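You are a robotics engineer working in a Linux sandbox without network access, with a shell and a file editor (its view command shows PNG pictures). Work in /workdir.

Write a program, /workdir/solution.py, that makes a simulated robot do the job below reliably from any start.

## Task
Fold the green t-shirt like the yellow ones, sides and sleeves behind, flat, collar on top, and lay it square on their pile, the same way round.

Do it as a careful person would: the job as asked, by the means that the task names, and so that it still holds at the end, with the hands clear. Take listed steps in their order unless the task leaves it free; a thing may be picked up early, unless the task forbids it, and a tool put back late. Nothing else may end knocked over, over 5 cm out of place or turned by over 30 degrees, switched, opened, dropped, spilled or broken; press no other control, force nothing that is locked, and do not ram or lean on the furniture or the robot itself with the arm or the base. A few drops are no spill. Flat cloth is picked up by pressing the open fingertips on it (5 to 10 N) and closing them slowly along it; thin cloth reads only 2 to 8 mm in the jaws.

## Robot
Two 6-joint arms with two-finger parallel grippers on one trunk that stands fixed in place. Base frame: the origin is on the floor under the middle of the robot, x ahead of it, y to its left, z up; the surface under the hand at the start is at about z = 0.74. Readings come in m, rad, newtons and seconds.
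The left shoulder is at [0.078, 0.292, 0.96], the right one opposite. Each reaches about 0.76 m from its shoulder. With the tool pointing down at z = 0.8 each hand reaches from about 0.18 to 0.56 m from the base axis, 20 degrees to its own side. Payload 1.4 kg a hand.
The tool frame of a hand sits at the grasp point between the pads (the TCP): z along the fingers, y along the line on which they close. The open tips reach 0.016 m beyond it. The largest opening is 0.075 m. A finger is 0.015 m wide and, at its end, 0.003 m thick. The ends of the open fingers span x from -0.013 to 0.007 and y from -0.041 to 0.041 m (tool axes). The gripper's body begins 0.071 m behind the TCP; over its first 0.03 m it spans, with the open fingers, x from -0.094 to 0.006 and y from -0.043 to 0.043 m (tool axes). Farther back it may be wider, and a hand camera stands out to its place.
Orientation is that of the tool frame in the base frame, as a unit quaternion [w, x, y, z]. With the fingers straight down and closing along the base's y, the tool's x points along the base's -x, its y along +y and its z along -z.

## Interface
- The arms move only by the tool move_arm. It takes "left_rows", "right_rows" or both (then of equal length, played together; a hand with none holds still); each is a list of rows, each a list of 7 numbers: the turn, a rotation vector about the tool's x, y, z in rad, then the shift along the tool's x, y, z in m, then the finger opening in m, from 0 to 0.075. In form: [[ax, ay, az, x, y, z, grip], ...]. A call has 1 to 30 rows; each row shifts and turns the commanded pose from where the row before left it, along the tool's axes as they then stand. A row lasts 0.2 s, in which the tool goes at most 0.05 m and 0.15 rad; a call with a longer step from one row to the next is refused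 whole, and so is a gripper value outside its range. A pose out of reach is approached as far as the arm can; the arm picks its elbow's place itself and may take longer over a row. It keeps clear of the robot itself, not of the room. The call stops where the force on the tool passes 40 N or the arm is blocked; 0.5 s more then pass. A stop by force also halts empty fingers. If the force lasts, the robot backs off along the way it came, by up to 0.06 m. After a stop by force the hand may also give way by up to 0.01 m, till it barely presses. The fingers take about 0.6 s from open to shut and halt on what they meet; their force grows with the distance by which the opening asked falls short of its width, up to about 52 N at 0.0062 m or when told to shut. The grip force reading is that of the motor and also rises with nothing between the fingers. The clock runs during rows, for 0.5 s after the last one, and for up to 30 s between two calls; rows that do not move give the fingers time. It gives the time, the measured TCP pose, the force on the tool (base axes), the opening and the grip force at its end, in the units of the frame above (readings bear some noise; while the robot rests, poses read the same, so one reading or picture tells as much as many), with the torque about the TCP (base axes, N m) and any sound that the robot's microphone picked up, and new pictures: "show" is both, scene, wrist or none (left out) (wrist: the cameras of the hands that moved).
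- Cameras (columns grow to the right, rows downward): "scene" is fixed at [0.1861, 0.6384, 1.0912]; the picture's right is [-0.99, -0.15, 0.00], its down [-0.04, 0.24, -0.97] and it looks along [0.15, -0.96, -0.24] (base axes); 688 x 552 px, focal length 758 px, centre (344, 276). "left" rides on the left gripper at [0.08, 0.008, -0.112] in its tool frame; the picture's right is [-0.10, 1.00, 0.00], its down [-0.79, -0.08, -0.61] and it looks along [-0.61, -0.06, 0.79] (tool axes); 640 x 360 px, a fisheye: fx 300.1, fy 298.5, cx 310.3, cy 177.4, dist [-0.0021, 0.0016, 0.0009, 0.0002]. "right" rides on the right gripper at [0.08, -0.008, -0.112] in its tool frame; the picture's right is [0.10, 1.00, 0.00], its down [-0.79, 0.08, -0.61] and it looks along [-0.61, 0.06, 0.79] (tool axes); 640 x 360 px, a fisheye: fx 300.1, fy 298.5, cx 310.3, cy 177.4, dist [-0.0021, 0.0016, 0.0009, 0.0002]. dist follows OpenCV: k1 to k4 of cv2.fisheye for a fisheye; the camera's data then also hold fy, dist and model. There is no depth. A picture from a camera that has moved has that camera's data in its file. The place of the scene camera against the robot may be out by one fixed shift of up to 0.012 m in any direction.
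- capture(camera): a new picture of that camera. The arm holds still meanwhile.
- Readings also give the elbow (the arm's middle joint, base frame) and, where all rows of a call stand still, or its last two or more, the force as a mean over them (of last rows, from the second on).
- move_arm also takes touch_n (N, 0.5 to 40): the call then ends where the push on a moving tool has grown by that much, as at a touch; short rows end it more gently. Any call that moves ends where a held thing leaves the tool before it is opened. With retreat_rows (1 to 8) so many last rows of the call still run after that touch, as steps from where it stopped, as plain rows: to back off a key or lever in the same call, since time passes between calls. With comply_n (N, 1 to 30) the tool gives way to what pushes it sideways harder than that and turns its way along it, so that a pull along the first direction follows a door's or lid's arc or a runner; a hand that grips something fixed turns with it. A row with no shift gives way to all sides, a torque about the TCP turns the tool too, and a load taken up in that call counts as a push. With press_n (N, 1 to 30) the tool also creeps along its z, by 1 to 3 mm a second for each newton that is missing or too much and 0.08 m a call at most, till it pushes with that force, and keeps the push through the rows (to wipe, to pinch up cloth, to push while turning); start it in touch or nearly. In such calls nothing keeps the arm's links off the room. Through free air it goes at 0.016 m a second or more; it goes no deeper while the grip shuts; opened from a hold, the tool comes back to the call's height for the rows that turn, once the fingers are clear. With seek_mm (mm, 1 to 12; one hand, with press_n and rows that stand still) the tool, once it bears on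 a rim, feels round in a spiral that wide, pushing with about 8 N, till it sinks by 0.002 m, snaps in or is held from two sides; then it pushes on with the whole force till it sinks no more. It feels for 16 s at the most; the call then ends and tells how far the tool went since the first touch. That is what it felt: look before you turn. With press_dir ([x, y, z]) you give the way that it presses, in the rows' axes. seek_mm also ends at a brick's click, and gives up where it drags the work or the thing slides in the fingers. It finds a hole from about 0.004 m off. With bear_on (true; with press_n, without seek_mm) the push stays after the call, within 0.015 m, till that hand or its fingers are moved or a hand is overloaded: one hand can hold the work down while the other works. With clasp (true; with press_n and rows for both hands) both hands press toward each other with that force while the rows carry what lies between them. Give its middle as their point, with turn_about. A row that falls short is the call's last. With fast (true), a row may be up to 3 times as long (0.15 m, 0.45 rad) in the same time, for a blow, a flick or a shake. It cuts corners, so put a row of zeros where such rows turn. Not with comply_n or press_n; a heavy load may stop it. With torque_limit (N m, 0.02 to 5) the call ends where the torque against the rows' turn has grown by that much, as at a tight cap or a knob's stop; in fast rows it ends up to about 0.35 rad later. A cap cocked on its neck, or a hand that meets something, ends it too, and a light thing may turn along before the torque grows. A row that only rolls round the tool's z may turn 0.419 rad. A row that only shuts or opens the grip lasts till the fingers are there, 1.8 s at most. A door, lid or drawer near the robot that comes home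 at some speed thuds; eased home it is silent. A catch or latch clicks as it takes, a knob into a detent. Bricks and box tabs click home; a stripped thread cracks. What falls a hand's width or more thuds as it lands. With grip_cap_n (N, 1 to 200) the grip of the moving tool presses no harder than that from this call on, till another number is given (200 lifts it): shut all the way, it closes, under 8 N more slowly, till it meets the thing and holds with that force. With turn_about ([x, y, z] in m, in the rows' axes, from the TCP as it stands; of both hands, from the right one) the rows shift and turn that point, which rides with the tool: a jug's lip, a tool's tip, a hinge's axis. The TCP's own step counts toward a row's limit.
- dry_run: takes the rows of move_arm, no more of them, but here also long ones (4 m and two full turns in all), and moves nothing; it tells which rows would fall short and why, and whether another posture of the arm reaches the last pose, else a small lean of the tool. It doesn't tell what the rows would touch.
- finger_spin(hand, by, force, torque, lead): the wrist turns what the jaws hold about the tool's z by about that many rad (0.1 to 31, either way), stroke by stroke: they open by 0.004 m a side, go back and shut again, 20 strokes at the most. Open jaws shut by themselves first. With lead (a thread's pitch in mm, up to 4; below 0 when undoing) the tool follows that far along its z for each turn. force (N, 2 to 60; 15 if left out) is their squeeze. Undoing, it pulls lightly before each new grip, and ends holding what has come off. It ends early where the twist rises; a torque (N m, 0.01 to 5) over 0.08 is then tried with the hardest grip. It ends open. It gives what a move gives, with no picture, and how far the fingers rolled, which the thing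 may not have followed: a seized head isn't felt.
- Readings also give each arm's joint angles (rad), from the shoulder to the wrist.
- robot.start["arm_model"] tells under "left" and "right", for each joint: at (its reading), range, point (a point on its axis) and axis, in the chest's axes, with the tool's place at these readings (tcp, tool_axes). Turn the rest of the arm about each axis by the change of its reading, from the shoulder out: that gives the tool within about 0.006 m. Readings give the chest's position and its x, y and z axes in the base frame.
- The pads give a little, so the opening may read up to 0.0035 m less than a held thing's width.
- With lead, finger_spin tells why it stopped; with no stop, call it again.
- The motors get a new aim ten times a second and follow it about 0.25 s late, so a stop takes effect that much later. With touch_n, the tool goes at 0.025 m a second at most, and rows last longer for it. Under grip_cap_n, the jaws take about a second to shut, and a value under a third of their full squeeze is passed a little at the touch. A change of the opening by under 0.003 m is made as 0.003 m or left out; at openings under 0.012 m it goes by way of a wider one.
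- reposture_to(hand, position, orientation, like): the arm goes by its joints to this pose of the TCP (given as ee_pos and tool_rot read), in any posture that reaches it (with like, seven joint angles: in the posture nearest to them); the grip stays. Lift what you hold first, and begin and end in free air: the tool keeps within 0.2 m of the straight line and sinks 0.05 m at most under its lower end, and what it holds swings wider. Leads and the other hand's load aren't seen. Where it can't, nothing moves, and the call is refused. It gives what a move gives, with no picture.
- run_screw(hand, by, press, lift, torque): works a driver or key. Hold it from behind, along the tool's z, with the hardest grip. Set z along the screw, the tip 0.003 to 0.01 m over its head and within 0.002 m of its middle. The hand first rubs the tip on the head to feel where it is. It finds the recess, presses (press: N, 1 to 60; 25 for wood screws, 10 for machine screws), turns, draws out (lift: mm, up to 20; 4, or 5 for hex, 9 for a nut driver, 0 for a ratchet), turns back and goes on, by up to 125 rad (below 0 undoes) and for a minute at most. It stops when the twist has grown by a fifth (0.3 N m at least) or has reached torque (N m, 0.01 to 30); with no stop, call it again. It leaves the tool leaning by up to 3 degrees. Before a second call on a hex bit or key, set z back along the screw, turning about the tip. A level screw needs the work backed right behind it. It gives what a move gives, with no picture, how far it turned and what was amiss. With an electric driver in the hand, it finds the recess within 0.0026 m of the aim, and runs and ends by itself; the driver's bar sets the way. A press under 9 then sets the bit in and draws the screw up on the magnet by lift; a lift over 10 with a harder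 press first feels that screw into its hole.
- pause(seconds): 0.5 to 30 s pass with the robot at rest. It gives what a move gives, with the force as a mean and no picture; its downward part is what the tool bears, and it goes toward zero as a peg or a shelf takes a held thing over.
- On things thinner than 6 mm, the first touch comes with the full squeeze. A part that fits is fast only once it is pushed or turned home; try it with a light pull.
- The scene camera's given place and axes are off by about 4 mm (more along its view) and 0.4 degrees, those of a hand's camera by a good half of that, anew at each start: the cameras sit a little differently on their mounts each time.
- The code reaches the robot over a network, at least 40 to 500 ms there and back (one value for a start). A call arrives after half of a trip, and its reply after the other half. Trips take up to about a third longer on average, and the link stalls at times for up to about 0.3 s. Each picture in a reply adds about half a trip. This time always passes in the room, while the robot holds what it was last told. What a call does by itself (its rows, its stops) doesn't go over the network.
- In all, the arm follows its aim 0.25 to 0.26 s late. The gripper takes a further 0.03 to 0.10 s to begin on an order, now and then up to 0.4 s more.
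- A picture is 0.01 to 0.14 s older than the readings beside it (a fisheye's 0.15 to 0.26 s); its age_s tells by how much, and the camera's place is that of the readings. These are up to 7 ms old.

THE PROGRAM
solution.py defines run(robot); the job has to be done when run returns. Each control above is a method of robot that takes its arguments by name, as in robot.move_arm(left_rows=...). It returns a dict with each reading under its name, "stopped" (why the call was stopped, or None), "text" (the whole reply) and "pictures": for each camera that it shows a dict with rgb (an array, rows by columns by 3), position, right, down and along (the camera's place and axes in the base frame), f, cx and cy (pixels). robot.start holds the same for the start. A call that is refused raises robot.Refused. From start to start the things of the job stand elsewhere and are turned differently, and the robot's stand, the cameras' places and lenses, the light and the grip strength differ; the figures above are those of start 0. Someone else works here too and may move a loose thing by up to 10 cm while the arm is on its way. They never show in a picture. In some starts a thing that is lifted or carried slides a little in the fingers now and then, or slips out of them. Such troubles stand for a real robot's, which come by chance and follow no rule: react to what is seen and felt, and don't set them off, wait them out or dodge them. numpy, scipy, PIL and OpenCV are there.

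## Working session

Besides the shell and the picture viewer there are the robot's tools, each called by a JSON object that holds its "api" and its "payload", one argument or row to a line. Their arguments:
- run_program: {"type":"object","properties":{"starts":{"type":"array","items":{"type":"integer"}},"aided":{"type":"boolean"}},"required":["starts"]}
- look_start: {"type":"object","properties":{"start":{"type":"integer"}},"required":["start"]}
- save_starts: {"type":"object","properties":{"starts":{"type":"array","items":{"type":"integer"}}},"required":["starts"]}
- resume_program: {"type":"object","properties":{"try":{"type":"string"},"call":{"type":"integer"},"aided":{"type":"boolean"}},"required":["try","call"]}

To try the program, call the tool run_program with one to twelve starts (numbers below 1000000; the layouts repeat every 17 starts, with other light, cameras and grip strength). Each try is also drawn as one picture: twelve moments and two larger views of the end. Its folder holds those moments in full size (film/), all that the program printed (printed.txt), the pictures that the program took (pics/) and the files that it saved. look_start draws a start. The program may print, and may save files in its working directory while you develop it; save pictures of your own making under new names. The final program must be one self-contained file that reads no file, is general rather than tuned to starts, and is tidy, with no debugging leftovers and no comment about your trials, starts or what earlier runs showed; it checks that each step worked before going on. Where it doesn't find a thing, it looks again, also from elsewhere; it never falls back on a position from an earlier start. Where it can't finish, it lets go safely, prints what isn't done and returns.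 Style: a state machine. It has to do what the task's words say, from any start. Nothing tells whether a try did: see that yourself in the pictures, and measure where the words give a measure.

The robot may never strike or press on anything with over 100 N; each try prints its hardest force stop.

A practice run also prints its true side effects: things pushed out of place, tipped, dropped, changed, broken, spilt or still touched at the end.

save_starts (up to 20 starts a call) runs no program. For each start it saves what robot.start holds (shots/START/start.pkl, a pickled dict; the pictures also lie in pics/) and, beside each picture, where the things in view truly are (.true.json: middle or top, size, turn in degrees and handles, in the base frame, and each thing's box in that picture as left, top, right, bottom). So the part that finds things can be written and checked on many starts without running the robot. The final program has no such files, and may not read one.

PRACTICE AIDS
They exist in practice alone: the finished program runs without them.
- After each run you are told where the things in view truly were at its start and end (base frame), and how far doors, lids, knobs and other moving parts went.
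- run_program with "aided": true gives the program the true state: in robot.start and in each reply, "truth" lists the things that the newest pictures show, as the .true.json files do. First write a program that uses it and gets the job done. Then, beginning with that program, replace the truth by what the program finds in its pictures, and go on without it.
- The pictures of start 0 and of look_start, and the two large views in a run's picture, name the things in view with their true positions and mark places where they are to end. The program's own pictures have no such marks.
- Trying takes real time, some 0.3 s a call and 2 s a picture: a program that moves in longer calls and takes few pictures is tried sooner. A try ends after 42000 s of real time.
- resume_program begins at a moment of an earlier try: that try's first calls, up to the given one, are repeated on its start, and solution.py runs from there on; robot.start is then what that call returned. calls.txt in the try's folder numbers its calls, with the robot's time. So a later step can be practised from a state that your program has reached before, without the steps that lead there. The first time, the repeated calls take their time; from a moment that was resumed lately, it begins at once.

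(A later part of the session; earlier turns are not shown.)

```bash
cd /workdir; cat src/a_motion.py
```

```text
"""Fold the green t-shirt and lay it on the pile of yellow ones."""
import cv2
import numpy as np
from scipy.optimize import least_squares
from scipy.spatial.transform import Rotation

HANDS = ("left", "right")
SIDE = {"left": 1, "right": -1}
OTHER = {"left": "right", "right": "left"}
TABLE = 0.740
UP = np.array([0.0, 0.0, 1.0])


class Failed(Exception):
    """A step did not work."""


# ------------------------------------------------------------------ poses
# A pose is (x, y, z, heading, tilt, lean): the place of the fingertips and three angles in degrees.
# At zero angles the fingers point down and close along y. The heading turns them about the vertical,
# the tilt points them along the line on which they close, and the lean points them across that line.

DOWN = np.diag([-1.0, 1.0, -1.0])
TIP = np.array([-0.003, 0.0, 0.016])


def turn(vector):
    return Rotation.from_rotvec(vector).as_matrix()


def turn_vector(matrix):
    return Rotation.from_matrix(matrix).as_rotvec()


def to_frames(poses):
    """TCP places and tool axes of poses."""
    poses = np.atleast_2d(poses)
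    axes = Rotation.from_euler("ZXY", poses[:, 3:6] * [1, 1, -1], degrees=True).as_matrix() @ DOWN
    return poses[:, :3] - axes @ TIP, axes


def to_pose(place, axes):
    angles = Rotation.from_matrix(axes @ DOWN).as_euler("ZXY", degrees=True) * [1, 1, -1]
    return np.r_[place + axes @ TIP, angles]


def blend(knots, count):
    """count evenly spread samples of the polyline through knots."""
    knots = np.asarray(knots, float)
    at = np.linspace(0, len(knots) - 1, count)
    return np.maximum(0, 1 - abs(at[:, None] - np.arange(len(knots)))) @ knots


def wrapped(degrees):
    return (degrees + 180) % 360 - 180


def bearing(vector):
    return np.degrees(np.arctan2(vector[1], vector[0]))


def raised(pose, by):
    return np.asarray(pose, float) + [0, 0, by, 0, 0, 0]


# ------------------------------------------------------------------ arms

# Balls that cover the hand (x, y, z, radius in the tool frame): fingers, body, wrist, camera.
HAND_BALLS = np.array([
    [-.005, 0, 0, .016], [-.015, 0, -.035, .028], [-.070, 0, -.050, .028],
    [-.014, -.022, -.071, .024], [-.014, .022, -.071, .024], [-.074, -.022, -.071, .024], [-.074, .022, -.071, .024],
    [-.044, 0, -.095, .036], [-.044, 0, -.135, .032], [-.044, 0, -.175, .036],
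    [.020, 0, -.112, .008], [.050, 0, -.112, .008], [.083, 0, -.110, .020]])
RADII = np.r_[HAND_BALLS[:, 3], 0.036, 0.044, [0.038] * 6, 0.047, [0.04] * 4, 0.07]
# The hand's outermost corners, without and with its fingertips.
HAND_CORNERS = np.array([[x, side * y, z] for side in (-1, 1) for x, y, z in [
    (.006, .043, -.071), (-.094, .043, -.071), (-.094, .025, -.04), (.09, .005, -.1), (.095, .005, -.12)]])
ALL_CORNERS = np.vstack([HAND_CORNERS, [[x, y, .016] for x in (-.013, .007) for y in (-.016, .016)]])
BEAM = np.array([0.184, 0.876])     # front and top of the room kept round the beam that carries the arms
FARTHEST = 0.716                    # hands and cloth go no farther ahead, as a wall stands behind the table


class Arm:
    """Kinematics of one arm, the error of its readings, and what it was last told."""

    USED = [0, 1, 3, 4, 5, 6]

    def __init__(self, model, chest):
        self.zero = np.array(model["at"])[self.USED]
        self.limits = np.array(model["range"])[self.USED]
        self.points = np.array(model["point"])[self.USED] + chest
        axes = np.array(model["axis"])[self.USED]
        self.axes = axes / np.linalg.norm(axes, axis=1, keepdims=True)
        self.tcp = np.array(model["tcp"]) + chest
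        self.tool = Rotation.from_matrix(np.array(model["tool_axes"]).T).as_matrix()
        (place,), (tool,), (joints,) = self.forward(np.array([[0, 0, 0, 0, np.pi / 2, 0]]))
        self.side = -np.sign(self.axes[0, 2])
        self.foot = joints[0, :2]
        self.shoulder = np.array([joints[1, 0] - joints[0, 0], joints[1, 2]])
        forearm = joints[3] - joints[2]
        self.lengths = np.linalg.norm(joints[2] - joints[1]), np.linalg.norm(forearm), joints[4, 2] - joints[3, 2]
        self.kink = np.arctan2(forearm[0], forearm[2])
        self.wrist_to_tcp = tool.T @ (place - joints[3] - self.lengths[2] * UP)
        self.home_sway = 0
        self.home_sway = self.sway(np.array([[*self.foot + [0.3, 0], TABLE]]), DOWN[None])[1]
        self.error = np.zeros(3)      # by how much the three wrist joints are truly off their readings
        self.place = self.frame = self.grip = None

    def forward(self, q):
        """TCP places, tool axes and joint places at the joint angles q (one set in each row)."""
        frame, shift, joints = np.tile(np.eye(3), (len(q), 1, 1)), np.zeros((len(q), 3)), []
        for i in range(6):
            joints.append(frame @ self.points[i] + shift)
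            frame = frame @ turn(np.outer(q[:, i] - self.zero[i], self.axes[i]))
            shift = joints[-1] - frame @ self.points[i]
        return frame @ self.tcp + shift, frame @ self.tool, np.stack(joints, 1)

    def inverse(self, place, frame):
        """Joint angles, their margins to the limits (negative: out of reach), and the balls' middles."""
        upper, fore, last = self.lengths
        wrist = place - frame @ self.wrist_to_tcp
        flat = wrist[:, :2] - self.foot
        radius = np.linalg.norm(flat, axis=1)
        out = np.c_[flat / radius[:, None], 0 * radius]
        across = np.cross(UP, out)

        def ray(pitch):
            return np.sin(pitch)[:, None] * out + np.cos(pitch)[:, None] * UP

        fingers = frame[:, :, 2]
        pitch = np.arctan2((fingers * out).sum(1), fingers[:, 2]) % (2 * np.pi)
        span = np.c_[radius - last * np.sin(pitch), wrist[:, 2] - last * np.cos(pitch)] - self.shoulder
        stretch = ((span ** 2).sum(1) - upper ** 2 - fore ** 2) / (2 * upper * fore)
        bend = np.arccos(np.clip(stretch, -1, 1))
        lift = np.arctan2(*span.T) - np.arctan2(fore * np.sin(bend), upper + fore * np.cos(bend))
        motor = ray(pitch - np.pi / 2)
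        roll = np.einsum("ni,nij->nj", motor, frame)
        q = np.c_[-self.side * np.arctan2(flat[:, 1], flat[:, 0]), lift, bend - self.kink,
                  pitch - lift - bend + self.kink,
                  np.pi / 2 + self.side * np.arcsin(np.clip((fingers * across).sum(1), -1, 1)),
                  np.arctan2(-self.side * roll[:, 1], -roll[:, 0])]
        margins = np.c_[np.minimum(q - self.limits[:, 0], self.limits[:, 1] - q), 1.0 - stretch]
        shoulder = np.r_[self.foot, self.shoulder[1]] + self.shoulder[0] * out
        elbow = shoulder + upper * ray(lift)
        balls = np.concatenate([
            place[:, None] + HAND_BALLS[:, :3] @ frame.transpose(0, 2, 1),
            (wrist + 0.066 * motor)[:, None], (wrist - 0.05 * ray(pitch))[:, None],
            np.linspace(elbow + 0.06 * ray(lift + q[:, 2] - np.pi / 2), wrist - last * ray(pitch), 7, axis=1),
            np.linspace(shoulder, elbow, 5, axis=1)], axis=1)
        return q, margins, balls

    def sway(self, places, frames):
        """The turn and the shift of the TCP for a radian at each of the three wrist joints."""
        q = self.inverse(places, frames)[0]
        azimuth, pitch = -self.side * q[:, 0], q[:, 1:4].sum(1)
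        c, s = np.cos(azimuth), np.sin(azimuth)
        axes = np.stack([np.c_[-s, c, 0 * c], np.c_[-np.cos(pitch) * c, -np.cos(pitch) * s, np.sin(pitch)],
                         frames[:, :, 2]], 1)
        shifts = np.cross(axes, (frames @ self.wrist_to_tcp)[:, None])
        shifts[:, 0] -= self.lengths[2] * axes[:, 1]
        return axes, shifts - self.home_sway

    def as_read(self, poses):
        """What the readings show when the hand truly is at these poses."""
        places, frames = to_frames(poses)
        axes, shifts = self.sway(places, frames)
        return places - self.error @ shifts, turn(-self.error @ axes) @ frames

    def as_true(self, place, frame, error=None):
        """Where the hand truly is when the readings show this place and frame."""
        error = self.error if error is None else error
        (axes,), (shifts,) = self.sway(place[None], frame[None])
        return place + error @ shifts, turn(error @ axes) @ frame


class Body:
    """Plans and plays the motions of both arms."""

    def __init__(self, robot):
        self.robot = robot
        self.reply = robot.start
        chest = np.array(robot.start["chest position"])
        self.arms = {hand: Arm(robot.start["arm_model"][hand], chest) for hand in HANDS}
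        self.pile = None
        for hand, arm in self.arms.items():
            arm.place, arm.frame = self.reading(hand)
            arm.grip = 0.075

    def reading(self, hand):
        w, x, y, z = self.reply[hand + "_tool_rot"]
        return np.array(self.reply[hand + "_ee_pos"], float), Rotation.from_quat([x, y, z, w]).as_matrix()

    def pose(self, hand):
        return to_pose(*self.arms[hand].as_true(*self.reading(hand)))

    def holds(self, hand):
        return self.reply[hand + "_gripper_width"] > 0.0007 and self.reply[hand + "_grasp_force"] > 3.5

    # Planning

    def shortfalls(self, frames):
        """By how much (m) motions lack reach, or room from the robot itself, the table, the wall and the pile."""
        balls, lacks = {}, []
        for hand, arm in self.arms.items():
            _, margins, balls[hand] = arm.inverse(*frames.get(hand, (arm.place[None], arm.frame[None])))
            if hand not in frames:
                continue
            places, axes = frames[hand]
            corners = places[:, None] + ALL_CORNERS @ axes.transpose(0, 2, 1)
            bulk, beyond = corners[:, :len(HAND_CORNERS)], corners[..., ::2] - BEAM
            lacks += [0.15 * (0.13 - margins), 0.002 - beyond.max(-1), TABLE + 0.022 - bulk[..., 2],
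                      corners[..., 0] - FARTHEST]
            if self.pile is not None:
                lacks.append(0.016 - self.pile.distance(bulk))
        apart = np.linalg.norm(balls["left"][:, :, None] - balls["right"][:, None], axis=-1)
        lacks.append((0.034 + RADII[:, None] + RADII - apart).max(2))
        return np.maximum(0, np.concatenate([lack.ravel() for lack in lacks]))

    def plan(self, wishes, leeway):
        """Bend the angles of the wished paths as little as makes them possible.

        leeway gives, for knots along a path, the degrees of heading, tilt and lean that are cheap to give.
        Returns the paths and their cost, which is infinite where they are still not possible."""
        hands = list(wishes)
        count = len(wishes[hands[0]])
        leeway = np.array(leeway, float)

        def paths(x):
            knots = x.reshape(len(hands), -1, 3) * leeway
            return {hand: wishes[hand] + np.c_[np.zeros((count, 3)), blend(knot, count)]
                    for hand, knot in zip(hands, knots)}

        def lacks(x):
            return self.shortfalls({hand: self.arms[hand].as_read(path) for hand, path in paths(x).items()})

        def residuals(x):
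            changes = np.diff(x.reshape(len(hands), -1, 3) * leeway, axis=1) / 20
            return np.r_[x, changes.ravel(), lacks(x) / 0.002]

        fit = least_squares(residuals, np.zeros(len(hands) * leeway.size), max_nfev=25, ftol=1e-2)
        return paths(fit.x), 2 * fit.cost if lacks(fit.x).max() < 0.008 else np.inf

    def best_plan(self, choices, leeway):
        """The cheapest plan among several wishes; a cheap one is taken at once."""
        best, least = None, 45
        for wishes in choices:
            paths, cost = self.plan(wishes, leeway)
            if cost < least:
                best, least = paths, cost
            if least < 5:
                break
        if best is None:
            raise Failed("the arms cannot make the move")
        return best

    # Moving

    def call(self, rows, **options):
        """Play rows. Returns whether they all ran."""
        self.reply = self.robot.move_arm(**{hand + "_rows": rows[hand] for hand in rows}, **options)
        whole = not self.reply["stopped"] and not any("out of reach" in key for key in self.reply)
        for hand in rows:
            arm, (place, frame) = self.arms[hand], self.reading(hand)
            if not whole:
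                arm.place, arm.frame = place, frame
            elif "press_n" in options:
                push = frame @ options["press_dir"]
                arm.place = arm.place + push * ((place - arm.place) @ push + 0.004)
        return whole

    def play(self, frames, grip=None, step=0.03, **options):
        """Move through frames, given as the readings would show them, in rows no longer than step."""
        most_turn = 0.28 if options.get("fast") else 0.13
        ways, effort = {}, 0
        for hand, (places, axes) in frames.items():
            arm = self.arms[hand]
            places, axes = np.vstack([arm.place, places]), np.concatenate([arm.frame[None], axes])
            turns = turn_vector(axes[:-1].transpose(0, 2, 1) @ axes[1:])
            ways[hand] = places, axes, turns
            effort = np.maximum(effort, np.maximum(np.linalg.norm(np.diff(places, axis=0), axis=1) / step,
                                                   np.linalg.norm(turns, axis=1) / most_turn))
        total = np.r_[0, np.cumsum(effort + 1e-6)]
        at = np.interp(np.linspace(0, total[-1], int(total[-1]) + 2)[1:], total, np.arange(len(total)))
        for part in np.array_split(at, (len(at) + 29) // 30):
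            rows = {hand: [] for hand in ways}
            for hand, (places, axes, turns) in ways.items():
                arm = self.arms[hand]
                arm.grip = arm.grip if grip is None else grip
                for t in part:
                    i = min(int(t), len(turns) - 1)
                    place, frame = places[i] + (t - i) * (places[i + 1] - places[i]), axes[i] @ turn((t - i) * turns[i])
                    rows[hand].append(np.r_[turn_vector(arm.frame.T @ frame), (place - arm.place) @ arm.frame,
                                            arm.grip].tolist())
                    arm.place, arm.frame = place, frame
            if not self.call(rows, **options):
                return False
        return True

    def follow(self, paths, **options):
        return self.play({hand: self.arms[hand].as_read(path) for hand, path in paths.items()}, **options)

    def travel(self, goals, grip=None):
        """Go through free air to the goal poses, on ways that keep clear of everything."""
        hands, count = list(goals), 19
        ends, floors = [], []
        for hand in hands:
            arm = self.arms[hand]
            now, goal = (arm.place[None], arm.frame[None]), arm.as_read(goals[hand])
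            ends.append([arm.inverse(*now)[0][0], arm.inverse(*goal)[0][0]])
            first, last = arm.place + arm.frame @ TIP, goals[hand][:3]
            ramp = np.linspace(0, 0.8, count) * np.linalg.norm((last - first)[:2])
            floors.append(np.minimum(np.minimum(first[2] + ramp, last[2] + ramp[::-1]) - 0.008, TABLE + 0.085))
        straight = np.array([blend(pair, 4) for pair in ends])

        def frames(x):
            knots = straight + np.pad(x.reshape(len(hands), 2, 6), [(0, 0), (1, 1), (0, 0)])
            return {hand: self.arms[hand].forward(blend(knot, count))[:2] for hand, knot in zip(hands, knots)}

        def lacks(x):
            way = frames(x)
            low = [floor - (places + axes @ TIP)[:, 2] for floor, (places, axes) in zip(floors, way.values())]
            return np.r_[self.shortfalls(way), np.maximum(0, np.ravel(low))]

        x = np.zeros(12 * len(hands))
        if lacks(x).max() > 0.004:
            x = least_squares(lambda x: np.r_[x / 0.2, lacks(x) / 0.002], x, max_nfev=20, ftol=1e-2, x_scale=0.2).x
        if lacks(x).max() > 0.025 or not self.play(frames(x), grip, step=0.06, fast=True):
            return False
        for hand in hands:
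            arm, (place, frame) = self.arms[hand], self.reading(hand)
            arm.place = (arm.place + place) / 2
            arm.frame = arm.frame @ turn(turn_vector(arm.frame.T @ frame) / 2)
        return True

    def still(self, hands, grips, **options):
        """Rows that only work the fingers."""
        for hand in hands:
            self.arms[hand].grip = grips[-1]
        return self.call({hand: [[0.0] * 6 + [float(grip)] for grip in grips] for hand in hands}, **options)
```

```bash
cd /workdir; cat src/c_hands.py
```

```text
# ------------------------------------------------------------------ handling cloth

OPEN = 0.075
# Degrees of heading, tilt and lean that are cheap to give: none, with both fingertips on the table, in the air.
FIXED, LEVEL, LOOSE = [0.1, 0.1, 0.1], [12, 1.2, 15], [22, 17, 25]


def mirrored(pose, hand):
    """A pose given for the left hand, for either hand."""
    return np.array(pose, float) * [1, SIDE[hand], 1, SIDE[hand], SIDE[hand], 1]


PARKED = {hand: mirrored([0.46, 0.33, 0.93, 0, 0, 10], hand) for hand in HANDS}
HOME = {hand: mirrored([0.34, 0.12, 0.96, 0, 0, 0], hand) for hand in HANDS}


def arc(first, last, height, count=11):
    """A path that rises steeply from one pose and sinks steeply to another."""
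    time = np.linspace(0, 1, count)
    share = 0.5 * time + 0.25 * (1 - np.cos(np.pi * time))
    path = first + np.outer(share, last - first)
    path[:, 2] += height * (1 - abs(2 * share - 1) ** 1.4) ** (1 / 1.4)
    return path


def tow_path(first, last, pile, foot, count=24):
    """Places, headings and heights that take a towed corner from one spot on the table to another on the pile.

    The cloth follows like a trailer, whose drawbar is the shorter the higher the corner is held.
    The way ends nearly straight, which keeps the fold taut while the corner comes down."""
    reach, height, sharpest = 0.61, 0.145, np.array([51, 52, 52, 50, 42, 32, 12])

    def drive(x):
        step, spots = x[0] / count, [[*first.origin, np.radians(first.heading), 0.025]]
        for i, steering in enumerate(np.radians(blend(x[1:], count))):
            east, north, heading, lift = spots[-1]
            turning = np.sin(steering) * step / (0.165 - 0.4 * lift)
            course = heading + turning / 2 + steering
            place = np.array([east + step * np.cos(course), north + step * np.sin(course), TABLE])
            lift = min(np.interp(pile.distance(place), [0.03, 0.15], [height, 0.025]),
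                       pile.height + 0.028 + 1.3 * step * (count - 1 - i))
            spots.append([*place[:2], heading + turning, lift])
        spots = np.array(spots)
        return spots[:, :2], np.degrees(spots[:, 2]), spots[:, 3]

    def residuals(x):
        places, headings, lifts = drive(x)
        missed = (pile.local(places[-1]) - pile.local(last.origin)) / [0.007, 0.0015]
        too_far, too_sharp = np.linalg.norm(places - foot, axis=1) - reach, abs(x[1:]) - sharpest
        outer_corner = places[:, 0] - np.sqrt(0.18 ** 2 - (lifts - 0.02) ** 2) * np.cos(np.radians(headings - 48))
        past_pile = ((pile.local(places) - [0.11, 0.1]) * [1, -1]).min(1)
        excess = np.r_[too_far / 0.01, (outer_corner - FARTHEST) / 0.015, past_pile / 0.015, too_sharp / 5]
        return np.r_[missed, (headings[-1] - last.heading) / 1.6, np.maximum(excess, 0),
                     x[0] / 0.2, x[1:] / 48, np.diff(x[1:]) / 20]

    steering = np.clip((last.heading - first.heading) / 4, -45, 45)
    guess = np.r_[np.linalg.norm(last.origin - first.origin) * (1 + abs(steering) / 120), [steering] * len(sharpest)]
    return drive(least_squares(residuals, guess, x_scale=[0.1] + [20] * len(sharpest), max_nfev=60).x)


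class Hands(Body):
    """Looks, presses, pinches, carries and lets go."""

    def go(self, goals, grip=None):
        for _ in range(2):
            if self.travel(goals, grip):
                return
        idle = {hand: PARKED[hand] for hand in HANDS}
        if not (self.travel(idle, grip) and self.travel(goals, grip)):
            raise Failed("an arm found no free way")

    def views(self, hands):
        self.call({hand: [[0.0] * 6 + [self.arms[hand].grip]] for hand in hands}, show="wrist")
        return [View(self, hand, self.reply["pictures"][hand]) for hand in hands]

    def look(self, poses, opening):
        paths, _ = self.plan({hand: np.array([pose], float) for hand, pose in poses.items()}, [[15, 10, 8]])
        self.go({hand: path[0] for hand, path in paths.items()}, opening)
        return self.views(poses)

    def here(self, hand, heading=0):
        """The hand's place as measured and its angles as told, with the heading nearest to the given one."""
        arm = self.arms[hand]
        pose = np.r_[self.pose(hand)[:3], to_pose(*arm.as_true(arm.place, arm.frame))[3:]]
        pose[3] = heading + wrapped(pose[3] - heading)
        return pose

    def rise(self, hands, by=0.04):
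        wishes = {hand: np.array([self.here(hand), raised(self.here(hand), by)]) for hand in hands}
        self.follow({hand: path[1:] for hand, path in self.plan(wishes, [FIXED, [8, 8, 8]])[0].items()})

    def hover(self, paths, level, opening):
        """Go a little above the places on this level where the paths begin."""
        wishes = {hand: np.array([np.r_[path[0, :2], level + 0.04, path[0, 3:]]]) for hand, path in paths.items()}
        self.go({hand: path[0] for hand, path in self.plan(wishes, [[3, 3, 3]])[0].items()}, opening)

    def downward(self, hands, force):
        """The options that make these hands press straight down."""
        push = -sum(self.arms[hand].frame[2] for hand in hands)
        return {"press_n": force, "press_dir": (push / np.linalg.norm(push)).tolist()}

    def press(self, poses, level, force, opening):
        """Set the open fingertips down on cloth that is expected at this level."""
        paths = {}
        for hand, pose in poses.items():
            low = np.r_[pose[:2], level + 0.003 + 0.01 * abs(np.sin(np.radians(pose[5]))), pose[3:]]
            paths[hand] = np.array([raised(low, 0.022), low])
        if not self.follow(paths, grip=opening, step=0.014):
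            raise Failed("a hand did not get down to the cloth")
        for rows in (5, 3, 3):
            self.still(paths, [opening] * rows, **self.downward(paths, force))
            paths = [hand for hand in paths if self.reply[hand + "_wrist_force"][2] < 0.4 * force]
            if not paths:
                break

    def slide(self, paths, force, opening):
        """Press on the spread cloth and push it along the paths."""
        self.hover(paths, CLOTH + 0.005, opening)
        for view in self.views(paths):
            if not view.sample(view.masks["green"], paths[view.hand][None, :1, :2], CLOTH).all():
                raise Failed("the cloth is not where it was")
        self.press({hand: path[0] for hand, path in paths.items()}, CLOTH, force, opening)
        for hand, path in paths.items():
            path[:, 2] = self.pose(hand)[2] - 0.003
        self.follow({hand: path[1:] for hand, path in paths.items()}, step=0.014, **self.downward(paths, force))
        self.rise(paths)

    def pinch(self, paths, edges, opening, level=CLOTH, onto=onto_rim, tries=3, force=7):
        """Pinch the cloth's rim where the paths begin, and return the paths from where it is held.

        edges are the spots on the rim there, with u outward. A hand that misses takes a deeper bite."""
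        paths = {hand: path.copy() for hand, path in paths.items()}
        edges, empty = dict(edges), list(paths)
        self.hover(paths, level, min(opening + 0.016, OPEN))
        for deeper in 0.004 * np.arange(tries):
            for view in self.views(empty):
                hand = view.hand
                seen = onto(rim_points([view], level), edges[hand])
                if seen is None:
                    raise Failed("the cloth's edge is not where it was")
                paths[hand][:, :2] += seen.origin - edges[hand].origin
                edges[hand] = seen
            outward = {hand: np.r_[edges[hand].axes[:, 0], 0, 0, 0, 0] for hand in empty}
            self.press({hand: paths[hand][0] - deeper * outward[hand] for hand in empty}, level, force, opening)
            self.still(empty, [0.0])
            for hand in filter(self.holds, empty):
                paths[hand] += np.outer(np.linspace(-deeper, 2.5 * deeper, len(paths[hand])), outward[hand])
            empty = [hand for hand in empty if not self.holds(hand)]
            if not empty:
                return paths
            opening = min(opening + 0.008, OPEN)
            self.rise(empty)
            self.still(empty, [opening])
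        for hand in set(paths) - set(empty):
            self.rise([hand], 0.012)
            self.release({hand: edges[hand].shift(0.025, 0, 0.008)})
        raise Failed("the fingers got no hold of the cloth")

    def carry(self, paths, step=0.025):
        """Follow the paths with cloth in the hands. Returns whether it arrived in all of them."""
        return self.follow({hand: path[1:] for hand, path in paths.items()}, step=step) and all(map(self.holds, paths))

    def catch_up(self, hand, goal):
        """Make up for the way by which the soft arm has fallen short of its goal."""
        short = goal[:3] - self.pose(hand)[:3]
        if np.linalg.norm(short) > 0.004:
            self.follow({hand: np.array([goal + np.r_[short, 0, 0, 0]])})

    def release(self, wipes, opening=0.02):
        """Open the fingers a little and draw them off by the wipes, which lays the pinched rim down flat."""
        self.still(wipes, [opening])
        wishes = {}
        for hand, wipe in wipes.items():
            clear = self.here(hand) + np.r_[wipe, 0, 0, 0]
            clear[0] = max(clear[0], BEAM[0] + 0.013)
            wishes[hand] = np.array([self.here(hand), clear, raised(clear, 0.03)])
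        paths, _ = self.plan(wishes, [FIXED, [15, 15, 15], LOOSE])
        if not self.follow({hand: path[1:] for hand, path in paths.items()}, step=0.025):
            for hand in wipes:
                self.rise([hand])

    def let_go(self):
        """Open both hands gently and lift those that are down at the cloth."""
        for hand in HANDS:
            if self.arms[hand].grip < 0.02:
                self.still([hand], [0.025])
            if self.pose(hand)[2] < TABLE + 0.08:
                self.rise([hand], 0.06)
```

```bash
cd /workdir; cat src/d_job.py
```

```text
# ------------------------------------------------------------------ the job

HALF_WIDTH = 0.085      # of the shirt with its sides folded in
LENGTH = 0.396          # from the hem to the collar's tips
ROLL = 0.01             # height of the rim where the cloth is folded
CORNERS = np.array([[-.5, -.5], [.5, -.5], [.5, .5], [-.5, .5]])
SHEAR = 0.009           # the upper half creeps sideways by this much when the shirt is folded and towed
SHORT = 0.042           # the tow ends this far short, which leaves room for a last, measured pull


class Job:
    """The state machine. Each state does one step, checks it, and returns the next state."""

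    def __init__(self, robot):
        self.hands = Hands(robot)
        self.seen = [View(self.hands, hand, robot.start["pictures"][hand]) for hand in HANDS]
        self.table_edge = self.shirt = self.neck = self.hem = self.bulge = self.pack = self.size = None
        self.spread = ["right", "left"]     # the sides that are not folded in yet
        self.visits = {}

    def run(self):
        # For each state: how often it may be entered, and where to go on when it fails.
        rules = {self.survey: (3, self.survey),
                 self.check_shirt: (12, self.check_shirt),
                 self.centre: (4, self.check_shirt),
                 self.fold_side: (6, self.check_shirt),
                 self.check_strip: (10, self.check_strip),
                 self.tuck: (4, self.check_strip),
                 self.fold_half: (4, self.check_strip),
                 self.check_pack: (8, self.check_pack),
                 self.tow: (4, self.check_pack),
                 self.check_pile: (8, self.check_pack),
                 self.square: (3, self.check_pile)}
        state = self.survey
        while state is not None:
            most, fallback = rules[state]
            self.visits[state] = self.tried(state) + 1
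            if self.tried(state) > most:
                print("Not done: the shirt is not folded and square on the pile;",
                      f"the step '{state.__name__}' did not work.")
                break
            try:
                state = state()
            except (Failed, self.hands.robot.Refused) as error:
                print(f"{state.__name__}: {error}")
                state = fallback
                self.hands.let_go()
        self.hands.travel(HOME, OPEN)

    def tried(self, state):
        return self.visits.get(state, 0)

    @property
    def pile(self):
        return self.hands.pile

    # Looking

    def look_over(self, place):
        """Both hands look down on the table round this place."""
        shift = np.r_[np.clip(place - np.array([0.43, 0]), [-0.08, -0.05], [0.04, 0.05]), 0, 0, 0, 0]
        poses = {hand: [0.43, 0.17, 0.98, -78, 10, -5] if hand in self.spread else [0.43, 0.145, 0.96, -78, 10, 2]
                 for hand in HANDS}
        self.seen = self.hands.look({hand: mirrored(pose, hand) + shift for hand, pose in poses.items()}, 0.02)
        return self.seen

    def look_round(self, place):
        """The right hand looks down on this place from two opposite sides."""
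        out = Spot(*place, bearing(place - self.hands.arms["right"].foot))
        poses = [out.pose(-0.05, -side * 0.03, 0.28, 85 * side, -12 * side, -10) for side in (1, -1)]
        poses.sort(key=lambda pose: abs(pose[3] - self.hands.here("right", out.heading)[3]))
        self.seen = [self.hands.look({"right": pose}, OPEN)[0] for pose in poses]
        return self.seen

    def set_pile(self, views):
        pile = find_pile(views)
        if pile is None:
            raise Failed("the pile is not in sight")
        self.hands.pile = pile

    def set_pack(self, near, level):
        pack, size = find_pack(self.look_round(near), self.pack, level + ROLL)
        if pack is None:
            raise Failed("the folded shirt is not in sight")
        self.pack, self.size = pack, size

    def outline(self):
        """The shirt's outline with the sides folded so far."""
        low, high = (SIDE[side] * (1 if side in self.spread else HALF_WIDTH) for side in ("right", "left"))
        return np.clip(SHIRT, [-1, low], [1, high])

    def locate(self):
        """Look again where the shirt lies."""
        views, outline = self.look_over(self.shirt.world([0.2, 0])), self.outline()
        rough, score = search(views, "green", CLOTH, outline, self.shirt.heading + np.arange(-30, 31, 3))
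        if score < 0.4:
            raise Failed("the green shirt is not in sight")
        self.shirt = fit_part(rim_points(views, CLOTH), rough, outline, [0.2, 0], 0.3)

    def work_spot(self):
        """Where both hands reach all of the shirt, and it lies on the table and clear of the pile."""
        rim = blend(SHIRT, 60)
        for y in np.arange(0.008, 0.1, 0.008):
            spot = Spot(np.clip(self.table_edge + 0.016, 0.25, 0.275), y, -1)
            if self.pile.distance(np.c_[spot.world(rim), [TABLE] * len(rim)]).min() > 0.022:
                break
        return spot.moved(0, -0.012) if self.spread == ["left"] else spot

    def off_centre(self):
        hem, collar = self.work_spot().local(self.shirt.world([[0, 0], [LENGTH, 0]]))
        slack = 1 + 0.3 * self.tried(self.centre) + 0.5 * (2 - len(self.spread))
        return max(abs(hem[0]) / 0.018, abs(hem[1]) / 0.025, abs(collar[1]) / 0.035) > slack

    # States

    def survey(self):
        """Find the shirt and the pile; each new try looks from elsewhere."""
        aside = [(0, 0), (0.07, 0.08), (-0.04, -0.08)][self.tried(self.survey) - 1]
        views = self.seen + self.hands.look({"left": [0.37 + aside[0], 0.06 + aside[1], 0.96, -10, 0, 0],
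                                             "right": [0.33 + aside[0], -0.40 + aside[1], 1.0, -5, 0, 0]}, OPEN)
        rough, score = search(views, "yellow", PILE_RIM, FOLDED)
        if score < 0.2:
            raise Failed("the pile is not in sight")
        pile_views = self.look_round(rough.origin)
        self.shirt = find_shirt(views + self.look_over(np.add([0.43, 0], aside)))
        if self.shirt is None:
            raise Failed("the green shirt is not in sight")
        self.table_edge = find_table_edge(self.seen)
        self.set_pile(pile_views)
        return self.centre if self.off_centre() else self.fold_side

    def check_shirt(self):
        self.locate()
        return self.centre if self.off_centre() else self.fold_side if self.spread else self.check_strip

    def centre(self):
        """Slide the shirt to the work spot, pressing where it is drawn rather than pushed."""
        shirt, goal = self.shirt, self.work_spot()
        cloth = np.mgrid[0.02:0.38:0.04, -0.14:0.15:0.04].reshape(2, -1).T
        moves = shirt.local(goal.world(cloth)) - cloth
        moves /= np.linalg.norm(moves, axis=1, keepdims=True) + 0.01

        def pushing(u):
            offsets = cloth - np.c_[0 * cloth[:, 0] + u, 0.115 * np.sign(cloth[:, 1])]
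            return (np.linalg.norm(offsets, axis=1) + (offsets * moves).sum(1)).sum()

        def way(hand, u):
            k, v = SIDE[hand], 0.115 if hand in self.spread else 0.062
            first, last = (spot.pose(u, k * v, 0, -45 * k) for spot in (shirt, goal))
            return blend([first, last + 0.1 * (last - first)], 7)

        choices = [{hand: way(hand, u) for hand in HANDS} for u in sorted((0.05, 0.13, 0.22, 0.3), key=pushing)]
        self.hands.slide(self.hands.best_plan(choices, [[25, 1, 20]] * 2), 6, 0.045)
        self.shirt = goal
        return self.check_shirt

    def fold_side(self):
        """Fold one side onto the back: its own hand takes the cuff, the other one the hem's corner."""
        side = self.spread[0]
        k, other, points = SIDE[side], OTHER[side], rim_points(self.seen, CLOTH)
        sleeve = fit_part(points, self.shirt, SHIRT, [0.285, k * 0.21], 0.07)
        hem = fit_part(points, self.shirt, SHIRT, [0.02, k * 0.14], 0.07)
        edges = {side: sleeve.moved(0.283, k * 0.2275, k * 121), other: hem.moved(0.024, k * 0.1505, k * 90)}
        cuff = arc(edges[side].pose(-0.007, 0, 0, -90 * k, 0, 5),
                   self.shirt.pose(0.273, -k * 0.011, 0.02, -20 * k, 15 * k, 10), 0.115)
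        choices = [{side: cuff, other: arc(edges[other].pose(-0.007, 0, 0, (about - 90) * k),
                                           hem.pose(0.024, k * 0.037, 0.016, about * k, tilt * k), 0.045)}
                   for about, tilt in ((0, 15), (165, -15))]
        paths = self.hands.pinch(self.hands.best_plan(choices, [LEVEL, LOOSE, LOOSE]), edges, 0.028)
        self.spread.pop(0)
        self.lay_over(paths, dict.fromkeys([other, side], self.shirt.shift(0, -k * 0.03, 0.016)))
        return self.check_shirt if self.spread else self.check_strip

    def lay_over(self, paths, wipes):
        """Carry a flap over and let it go. If that is cut short, the hands that still hold finish one by one."""
        hands = self.hands
        if hands.carry(paths):
            hands.release(wipes)
            return
        for hand in sorted(wipes, key=hands.holds):
            if hands.holds(hand):
                path = paths[hand]
                done = np.linalg.norm(path[:-1, :3] - hands.pose(hand)[:3], axis=1).argmin()
                rest = blend(np.vstack([hands.here(hand, path[done, 3]), path[done + 1:]]), len(path))
                hands.carry(hands.plan({hand: rest}, [FIXED, LOOSE, LOOSE])[0])
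            hands.release({hand: wipes[hand]})
            hands.travel({hand: PARKED[hand]})

    def check_strip(self):
        """With both sides folded in, nothing may stand out sideways."""
        self.locate()
        self.neck = fit_part(rim_points(self.seen, CLOTH), self.shirt, SHIRT, [0.39, 0], 0.065)
        local = np.vstack([points[SIDE[view.hand] * points[:, 1] > 0] for view in self.seen
                           for points in [self.shirt.local(rim_points([view], TABLE + ROLL))]])
        local = local[(abs(local - [0.2, 0]) < [0.24, 0.27]).all(1)]
        lower = local[abs(local[:, 0] - 0.07) < 0.05, 1]
        sides, end = [lower[k * lower > 0.045] for k in (1, -1)], local[(abs(local) < [0.035, 0.06]).all(1), 0]
        if min(map(len, [*sides, end])) < 3:
            raise Failed("the shirt's hem is not in sight")
        self.hem = self.shirt.moved(np.median(end), sum(map(np.median, sides)) / 2)
        self.bulge = local[np.argsort(abs(local[:, 1]))[-3]]
        if abs(self.bulge[1]) > HALF_WIDTH + 0.028 and self.tried(self.tuck) < 4:
            return self.tuck
        return self.centre if self.off_centre() else self.fold_half

    def tuck(self):
        """Fold in what still stands out."""
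        u, v = self.bulge
        hand = "left" if v > 0 else "right"
        k, u = SIDE[hand], max(u, 0.028) if u < 0.2 else u - 0.012
        edge = self.shirt.moved(u, v, 90 * k)
        edge = onto_rim(rim_points(self.seen, CLOTH), edge, 0.01, 0.04) or edge
        beyond = abs(self.shirt.local(edge.origin)[1]) - HALF_WIDTH
        path = arc(edge.pose(-0.007, 0, 0, -90 * k),
                   self.shirt.pose(u, k * min(HALF_WIDTH + 0.03 - beyond, 0.055), 0.018, 0, 15 * k), 0.65 * beyond)
        self.hands.go({OTHER[hand]: PARKED[OTHER[hand]]})
        paths = self.hands.best_plan([{hand: path}], [LEVEL, LOOSE, LOOSE])
        self.lay_over(self.hands.pinch(paths, {hand: edge}, 0.028), {hand: edge.shift(-0.03, 0, 0.016)})
        return self.check_strip

    def fold_half(self):
        """Take the shoulders and lay them on the hem, which brings the front and the collar to the top."""
        hands, hem = self.hands, self.hem.moved(0, -SHEAR)
        edges = {hand: self.neck.moved(0.381, k * 0.073, k * 15) for hand, k in SIDE.items()}
        opening, landing = (0.033, 0.008) if self.tried(self.fold_half) == 1 else (0.039, 0.02)

        def onto(points, spot):
            return onto_shoulder(points, spot, np.sign(self.neck.local(spot.origin)[1]))

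        def plan():
            wishes, span = {}, np.linalg.norm(edges["left"].origin - edges["right"].origin)
            for hand, k in SIDE.items():
                first = edges[hand].pose(-0.003 - opening / 2, 0, 0, -90 * k, 0, 20)
                last = hem.pose(landing, k * (span / 2 - 0.005), 0.03, -95 * k, 20 * k, 25)
                wishes[hand] = first + np.outer(blend([0, 0.07, 0.26, 0.5, 0.77, 1], 16), last - first)
                wishes[hand][:, 2] += blend([0, 0.068, 0.129, 0.15, 0.088, 0], 16)
            return hands.best_plan([wishes], [LEVEL, LOOSE, LOOSE])

        hands.hover(plan(), CLOTH, opening + 0.016)
        for view in hands.views(HANDS):
            edges[view.hand] = onto(rim_points([view], CLOTH), edges[view.hand])
        if None in edges.values():
            raise Failed("a shoulder is not where it was")
        paths = hands.pinch(plan(), edges, opening, onto=onto, tries=1, force=9)
        if not hands.carry(paths, 0.028):
            done = np.linalg.norm(paths["right"][:, :3] - hands.pose("right")[:3], axis=1).argmin()
            if done < 12 or not hands.reply["stopped"] and not all(map(hands.holds, HANDS)):
                hands.follow({hand: raised(path[done::-1], 0.008) for hand, path in paths.items()})
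                hands.release({hand: self.neck.shift(0.02, 0, 0.016) for hand in HANDS})
                raise Failed("the shoulders did not get over, and were laid back")
            hands.follow({hand: path[done:] for hand, path in paths.items()})
        hands.release({hand: hem.shift(-0.032, 0.01 * k, 0.016) for hand, k in SIDE.items()}, 0.024)
        self.pack = hem.moved(0.08, 0, 180)
        return self.check_pack

    def check_pack(self):
        """The shirt has to be folded in half. Look where it and the pile are now."""
        self.hands.go({"left": PARKED["left"]})
        if not self.tried(self.tow):
            self.set_pile(self.look_round(self.pile.origin))
        self.set_pack(self.pack.origin, TABLE)
        if self.size[0] > 0.8 * LENGTH and not self.tried(self.tow):
            return self.check_strip
        return self.check_pile if np.linalg.norm(self.pile.local(self.pack.origin)) < 0.08 else self.tow

    def tow(self):
        """Draw the folded shirt by a corner of its fold round in a curve and up onto the pile."""
        hands, pack, pile = self.hands, self.pack, self.pile
        corner = onto_corner(rim_points(self.seen, TABLE + ROLL), pack.moved(*-self.size / 2, -135), 0.04, 0.06)
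        if corner is None:
            raise Failed("the folded shirt's corner is not in sight")
        wish = corner.pose(-0.016, -0.008, 0, 75, 0, 8)
        paths = hands.best_plan([{"right": wish[None]}], [LEVEL])
        (aim,) = hands.pinch(paths, {"right": corner}, 0.052, TABLE + ROLL, onto_corner)["right"]
        start = hands.here("right")
        held = pack.local((wish + start - aim)[:2] - 0.01 * corner.axes[:, 0])
        turning = wrapped(pile.heading - pack.heading + 90) - 90
        first = Spot(*start[:2], pack.heading + bearing(held))
        last = Spot(*pile.world(held + [SHORT, 0]), first.heading + turning)
        places, headings, heights = tow_path(first, last, pile, hands.arms["right"].foot)
        count = len(places)
        wish = np.c_[places, TABLE + heights, start[3] + headings - headings[0] + blend([0, 12, 12, 12, 12], count),
                     blend([0, 10, 25, 25, 20], count), [8] * count]
        wish[0] = start
        paths, _ = hands.plan({"right": wish}, [FIXED] + [[10, 20, 20]] * 6)
        arrived = hands.carry(paths, 0.022)
        if arrived:
            hands.catch_up("right", paths["right"][-1])
        done = np.linalg.norm(places - hands.pose("right")[:2], axis=1).argmin()
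        towed = Spot(*places[done], headings[done])
        self.pack = towed.moved(-np.linalg.norm(held), 0, -bearing(held))
        hands.release({"right": towed.shift(0.04, 0, 0.012)}, 0.035)
        return self.check_pile if arrived else self.check_pack

    def check_pile(self):
        """The shirt has to lie square on the pile, the same way round, and be of its size."""
        self.set_pack(self.pile.origin, PILE_TOP)
        self.hands.pile = follow_pile(self.seen, self.pile)
        wanted = np.array([Pile.length, Pile.width])
        off = abs(self.pile.local(self.pack.world(CORNERS * self.size)) - CORNERS * wanted).max()
        pulled = self.tried(self.square)
        if off > 0.015 + 0.003 * pulled and pulled < 3 and self.pulls():
            return self.square
        print("Done: the folded shirt lies square on the pile." if max(off, *abs(self.size - wanted)) < 0.025 else
              "Not done: the folded shirt lies on the pile, but does not match it.",
              f"It measures {100 * self.size[1]:.1f} by {100 * self.size[0]:.1f} cm;",
              f"its edges are up to {100 * off:.1f} cm off the pile's.")
        return None

    def pulls(self):
        """Places on the fold, each with the pull there that would square the shirt better; the best comes first.

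        Only the fold gives a hold on all layers. A pull moves the shirt along it and turns it by its moment."""
        drag_centre, gyration, weights, found = 0.015, 0.06, np.array([0.6, 1, 0.1]), []
        turning = wrapped(self.pile.heading - self.pack.heading)
        fold = self.pack.moved(-self.size[0] / 2, 0)
        midway = fold.moved(max(self.size[0] / 2 - 0.004, 0.092), 0, turning / 2)
        needed = weights * np.r_[midway.local(self.pile.origin), np.radians(turning)]
        for v in np.linspace(-0.06, 0.06, 13):
            hold = np.array([-0.077, v - drag_centre])
            across = np.array([-hold[1], hold[0]])
            ways = np.radians(bearing(hold) + np.arange(-24, 25, 3))
            forces = np.c_[np.cos(ways), np.sin(ways)]
            motions = weights * np.c_[forces, forces @ across / gyration ** 2]
            motion = max(motions / np.linalg.norm(motions, axis=1, keepdims=True), key=needed.dot)
            motion = motion * max(motion @ needed, 0)
            gain = np.linalg.norm(needed) - max(np.linalg.norm(needed - motion), 0.003)
            if gain > 0.0035:
                *shift, angle = motion / weights
                found.append((gain - 0.02 * abs(v), fold.moved(0, v, 180), midway.axes @ (shift + angle * across)))
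        return [pull[1:] for pull in sorted(found, key=lambda pull: -pull[0])]

    def square(self):
        """Pinch the shirt's fold and draw it into line with the pile."""
        hands = self.hands
        overrun = 0.008 if self.tried(self.square) == 1 else 0.012
        for edge, pull in self.pulls():
            choices = []
            for side in (1, -1):
                first = edge.pose(-0.013, 0, Pile.height + 0.008, 90 * side)
                last = first + np.r_[pull - overrun * edge.axes[:, 0], 0.017, 0, 12 * side, 0]
                choices.append({"right": arc(first, last, 0.008, 5)})
            try:
                path = hands.best_plan(choices, [LEVEL, [5, 15, 15]])["right"]
            except Failed:
                continue
            (aim,) = hands.pinch({"right": path[:1]}, {"right": edge}, 0.039, PILE_TOP + ROLL, onto_fold)["right"]
            hands.carry({"right": path + aim - path[0]}, 0.012)
            hands.release({"right": edge.shift(0.04, 0, 0.012)}, 0.035)
            return self.check_pile
        raise Failed("the hand does not reach the shirt's fold")


def run(robot):
    Job(robot).run()
```

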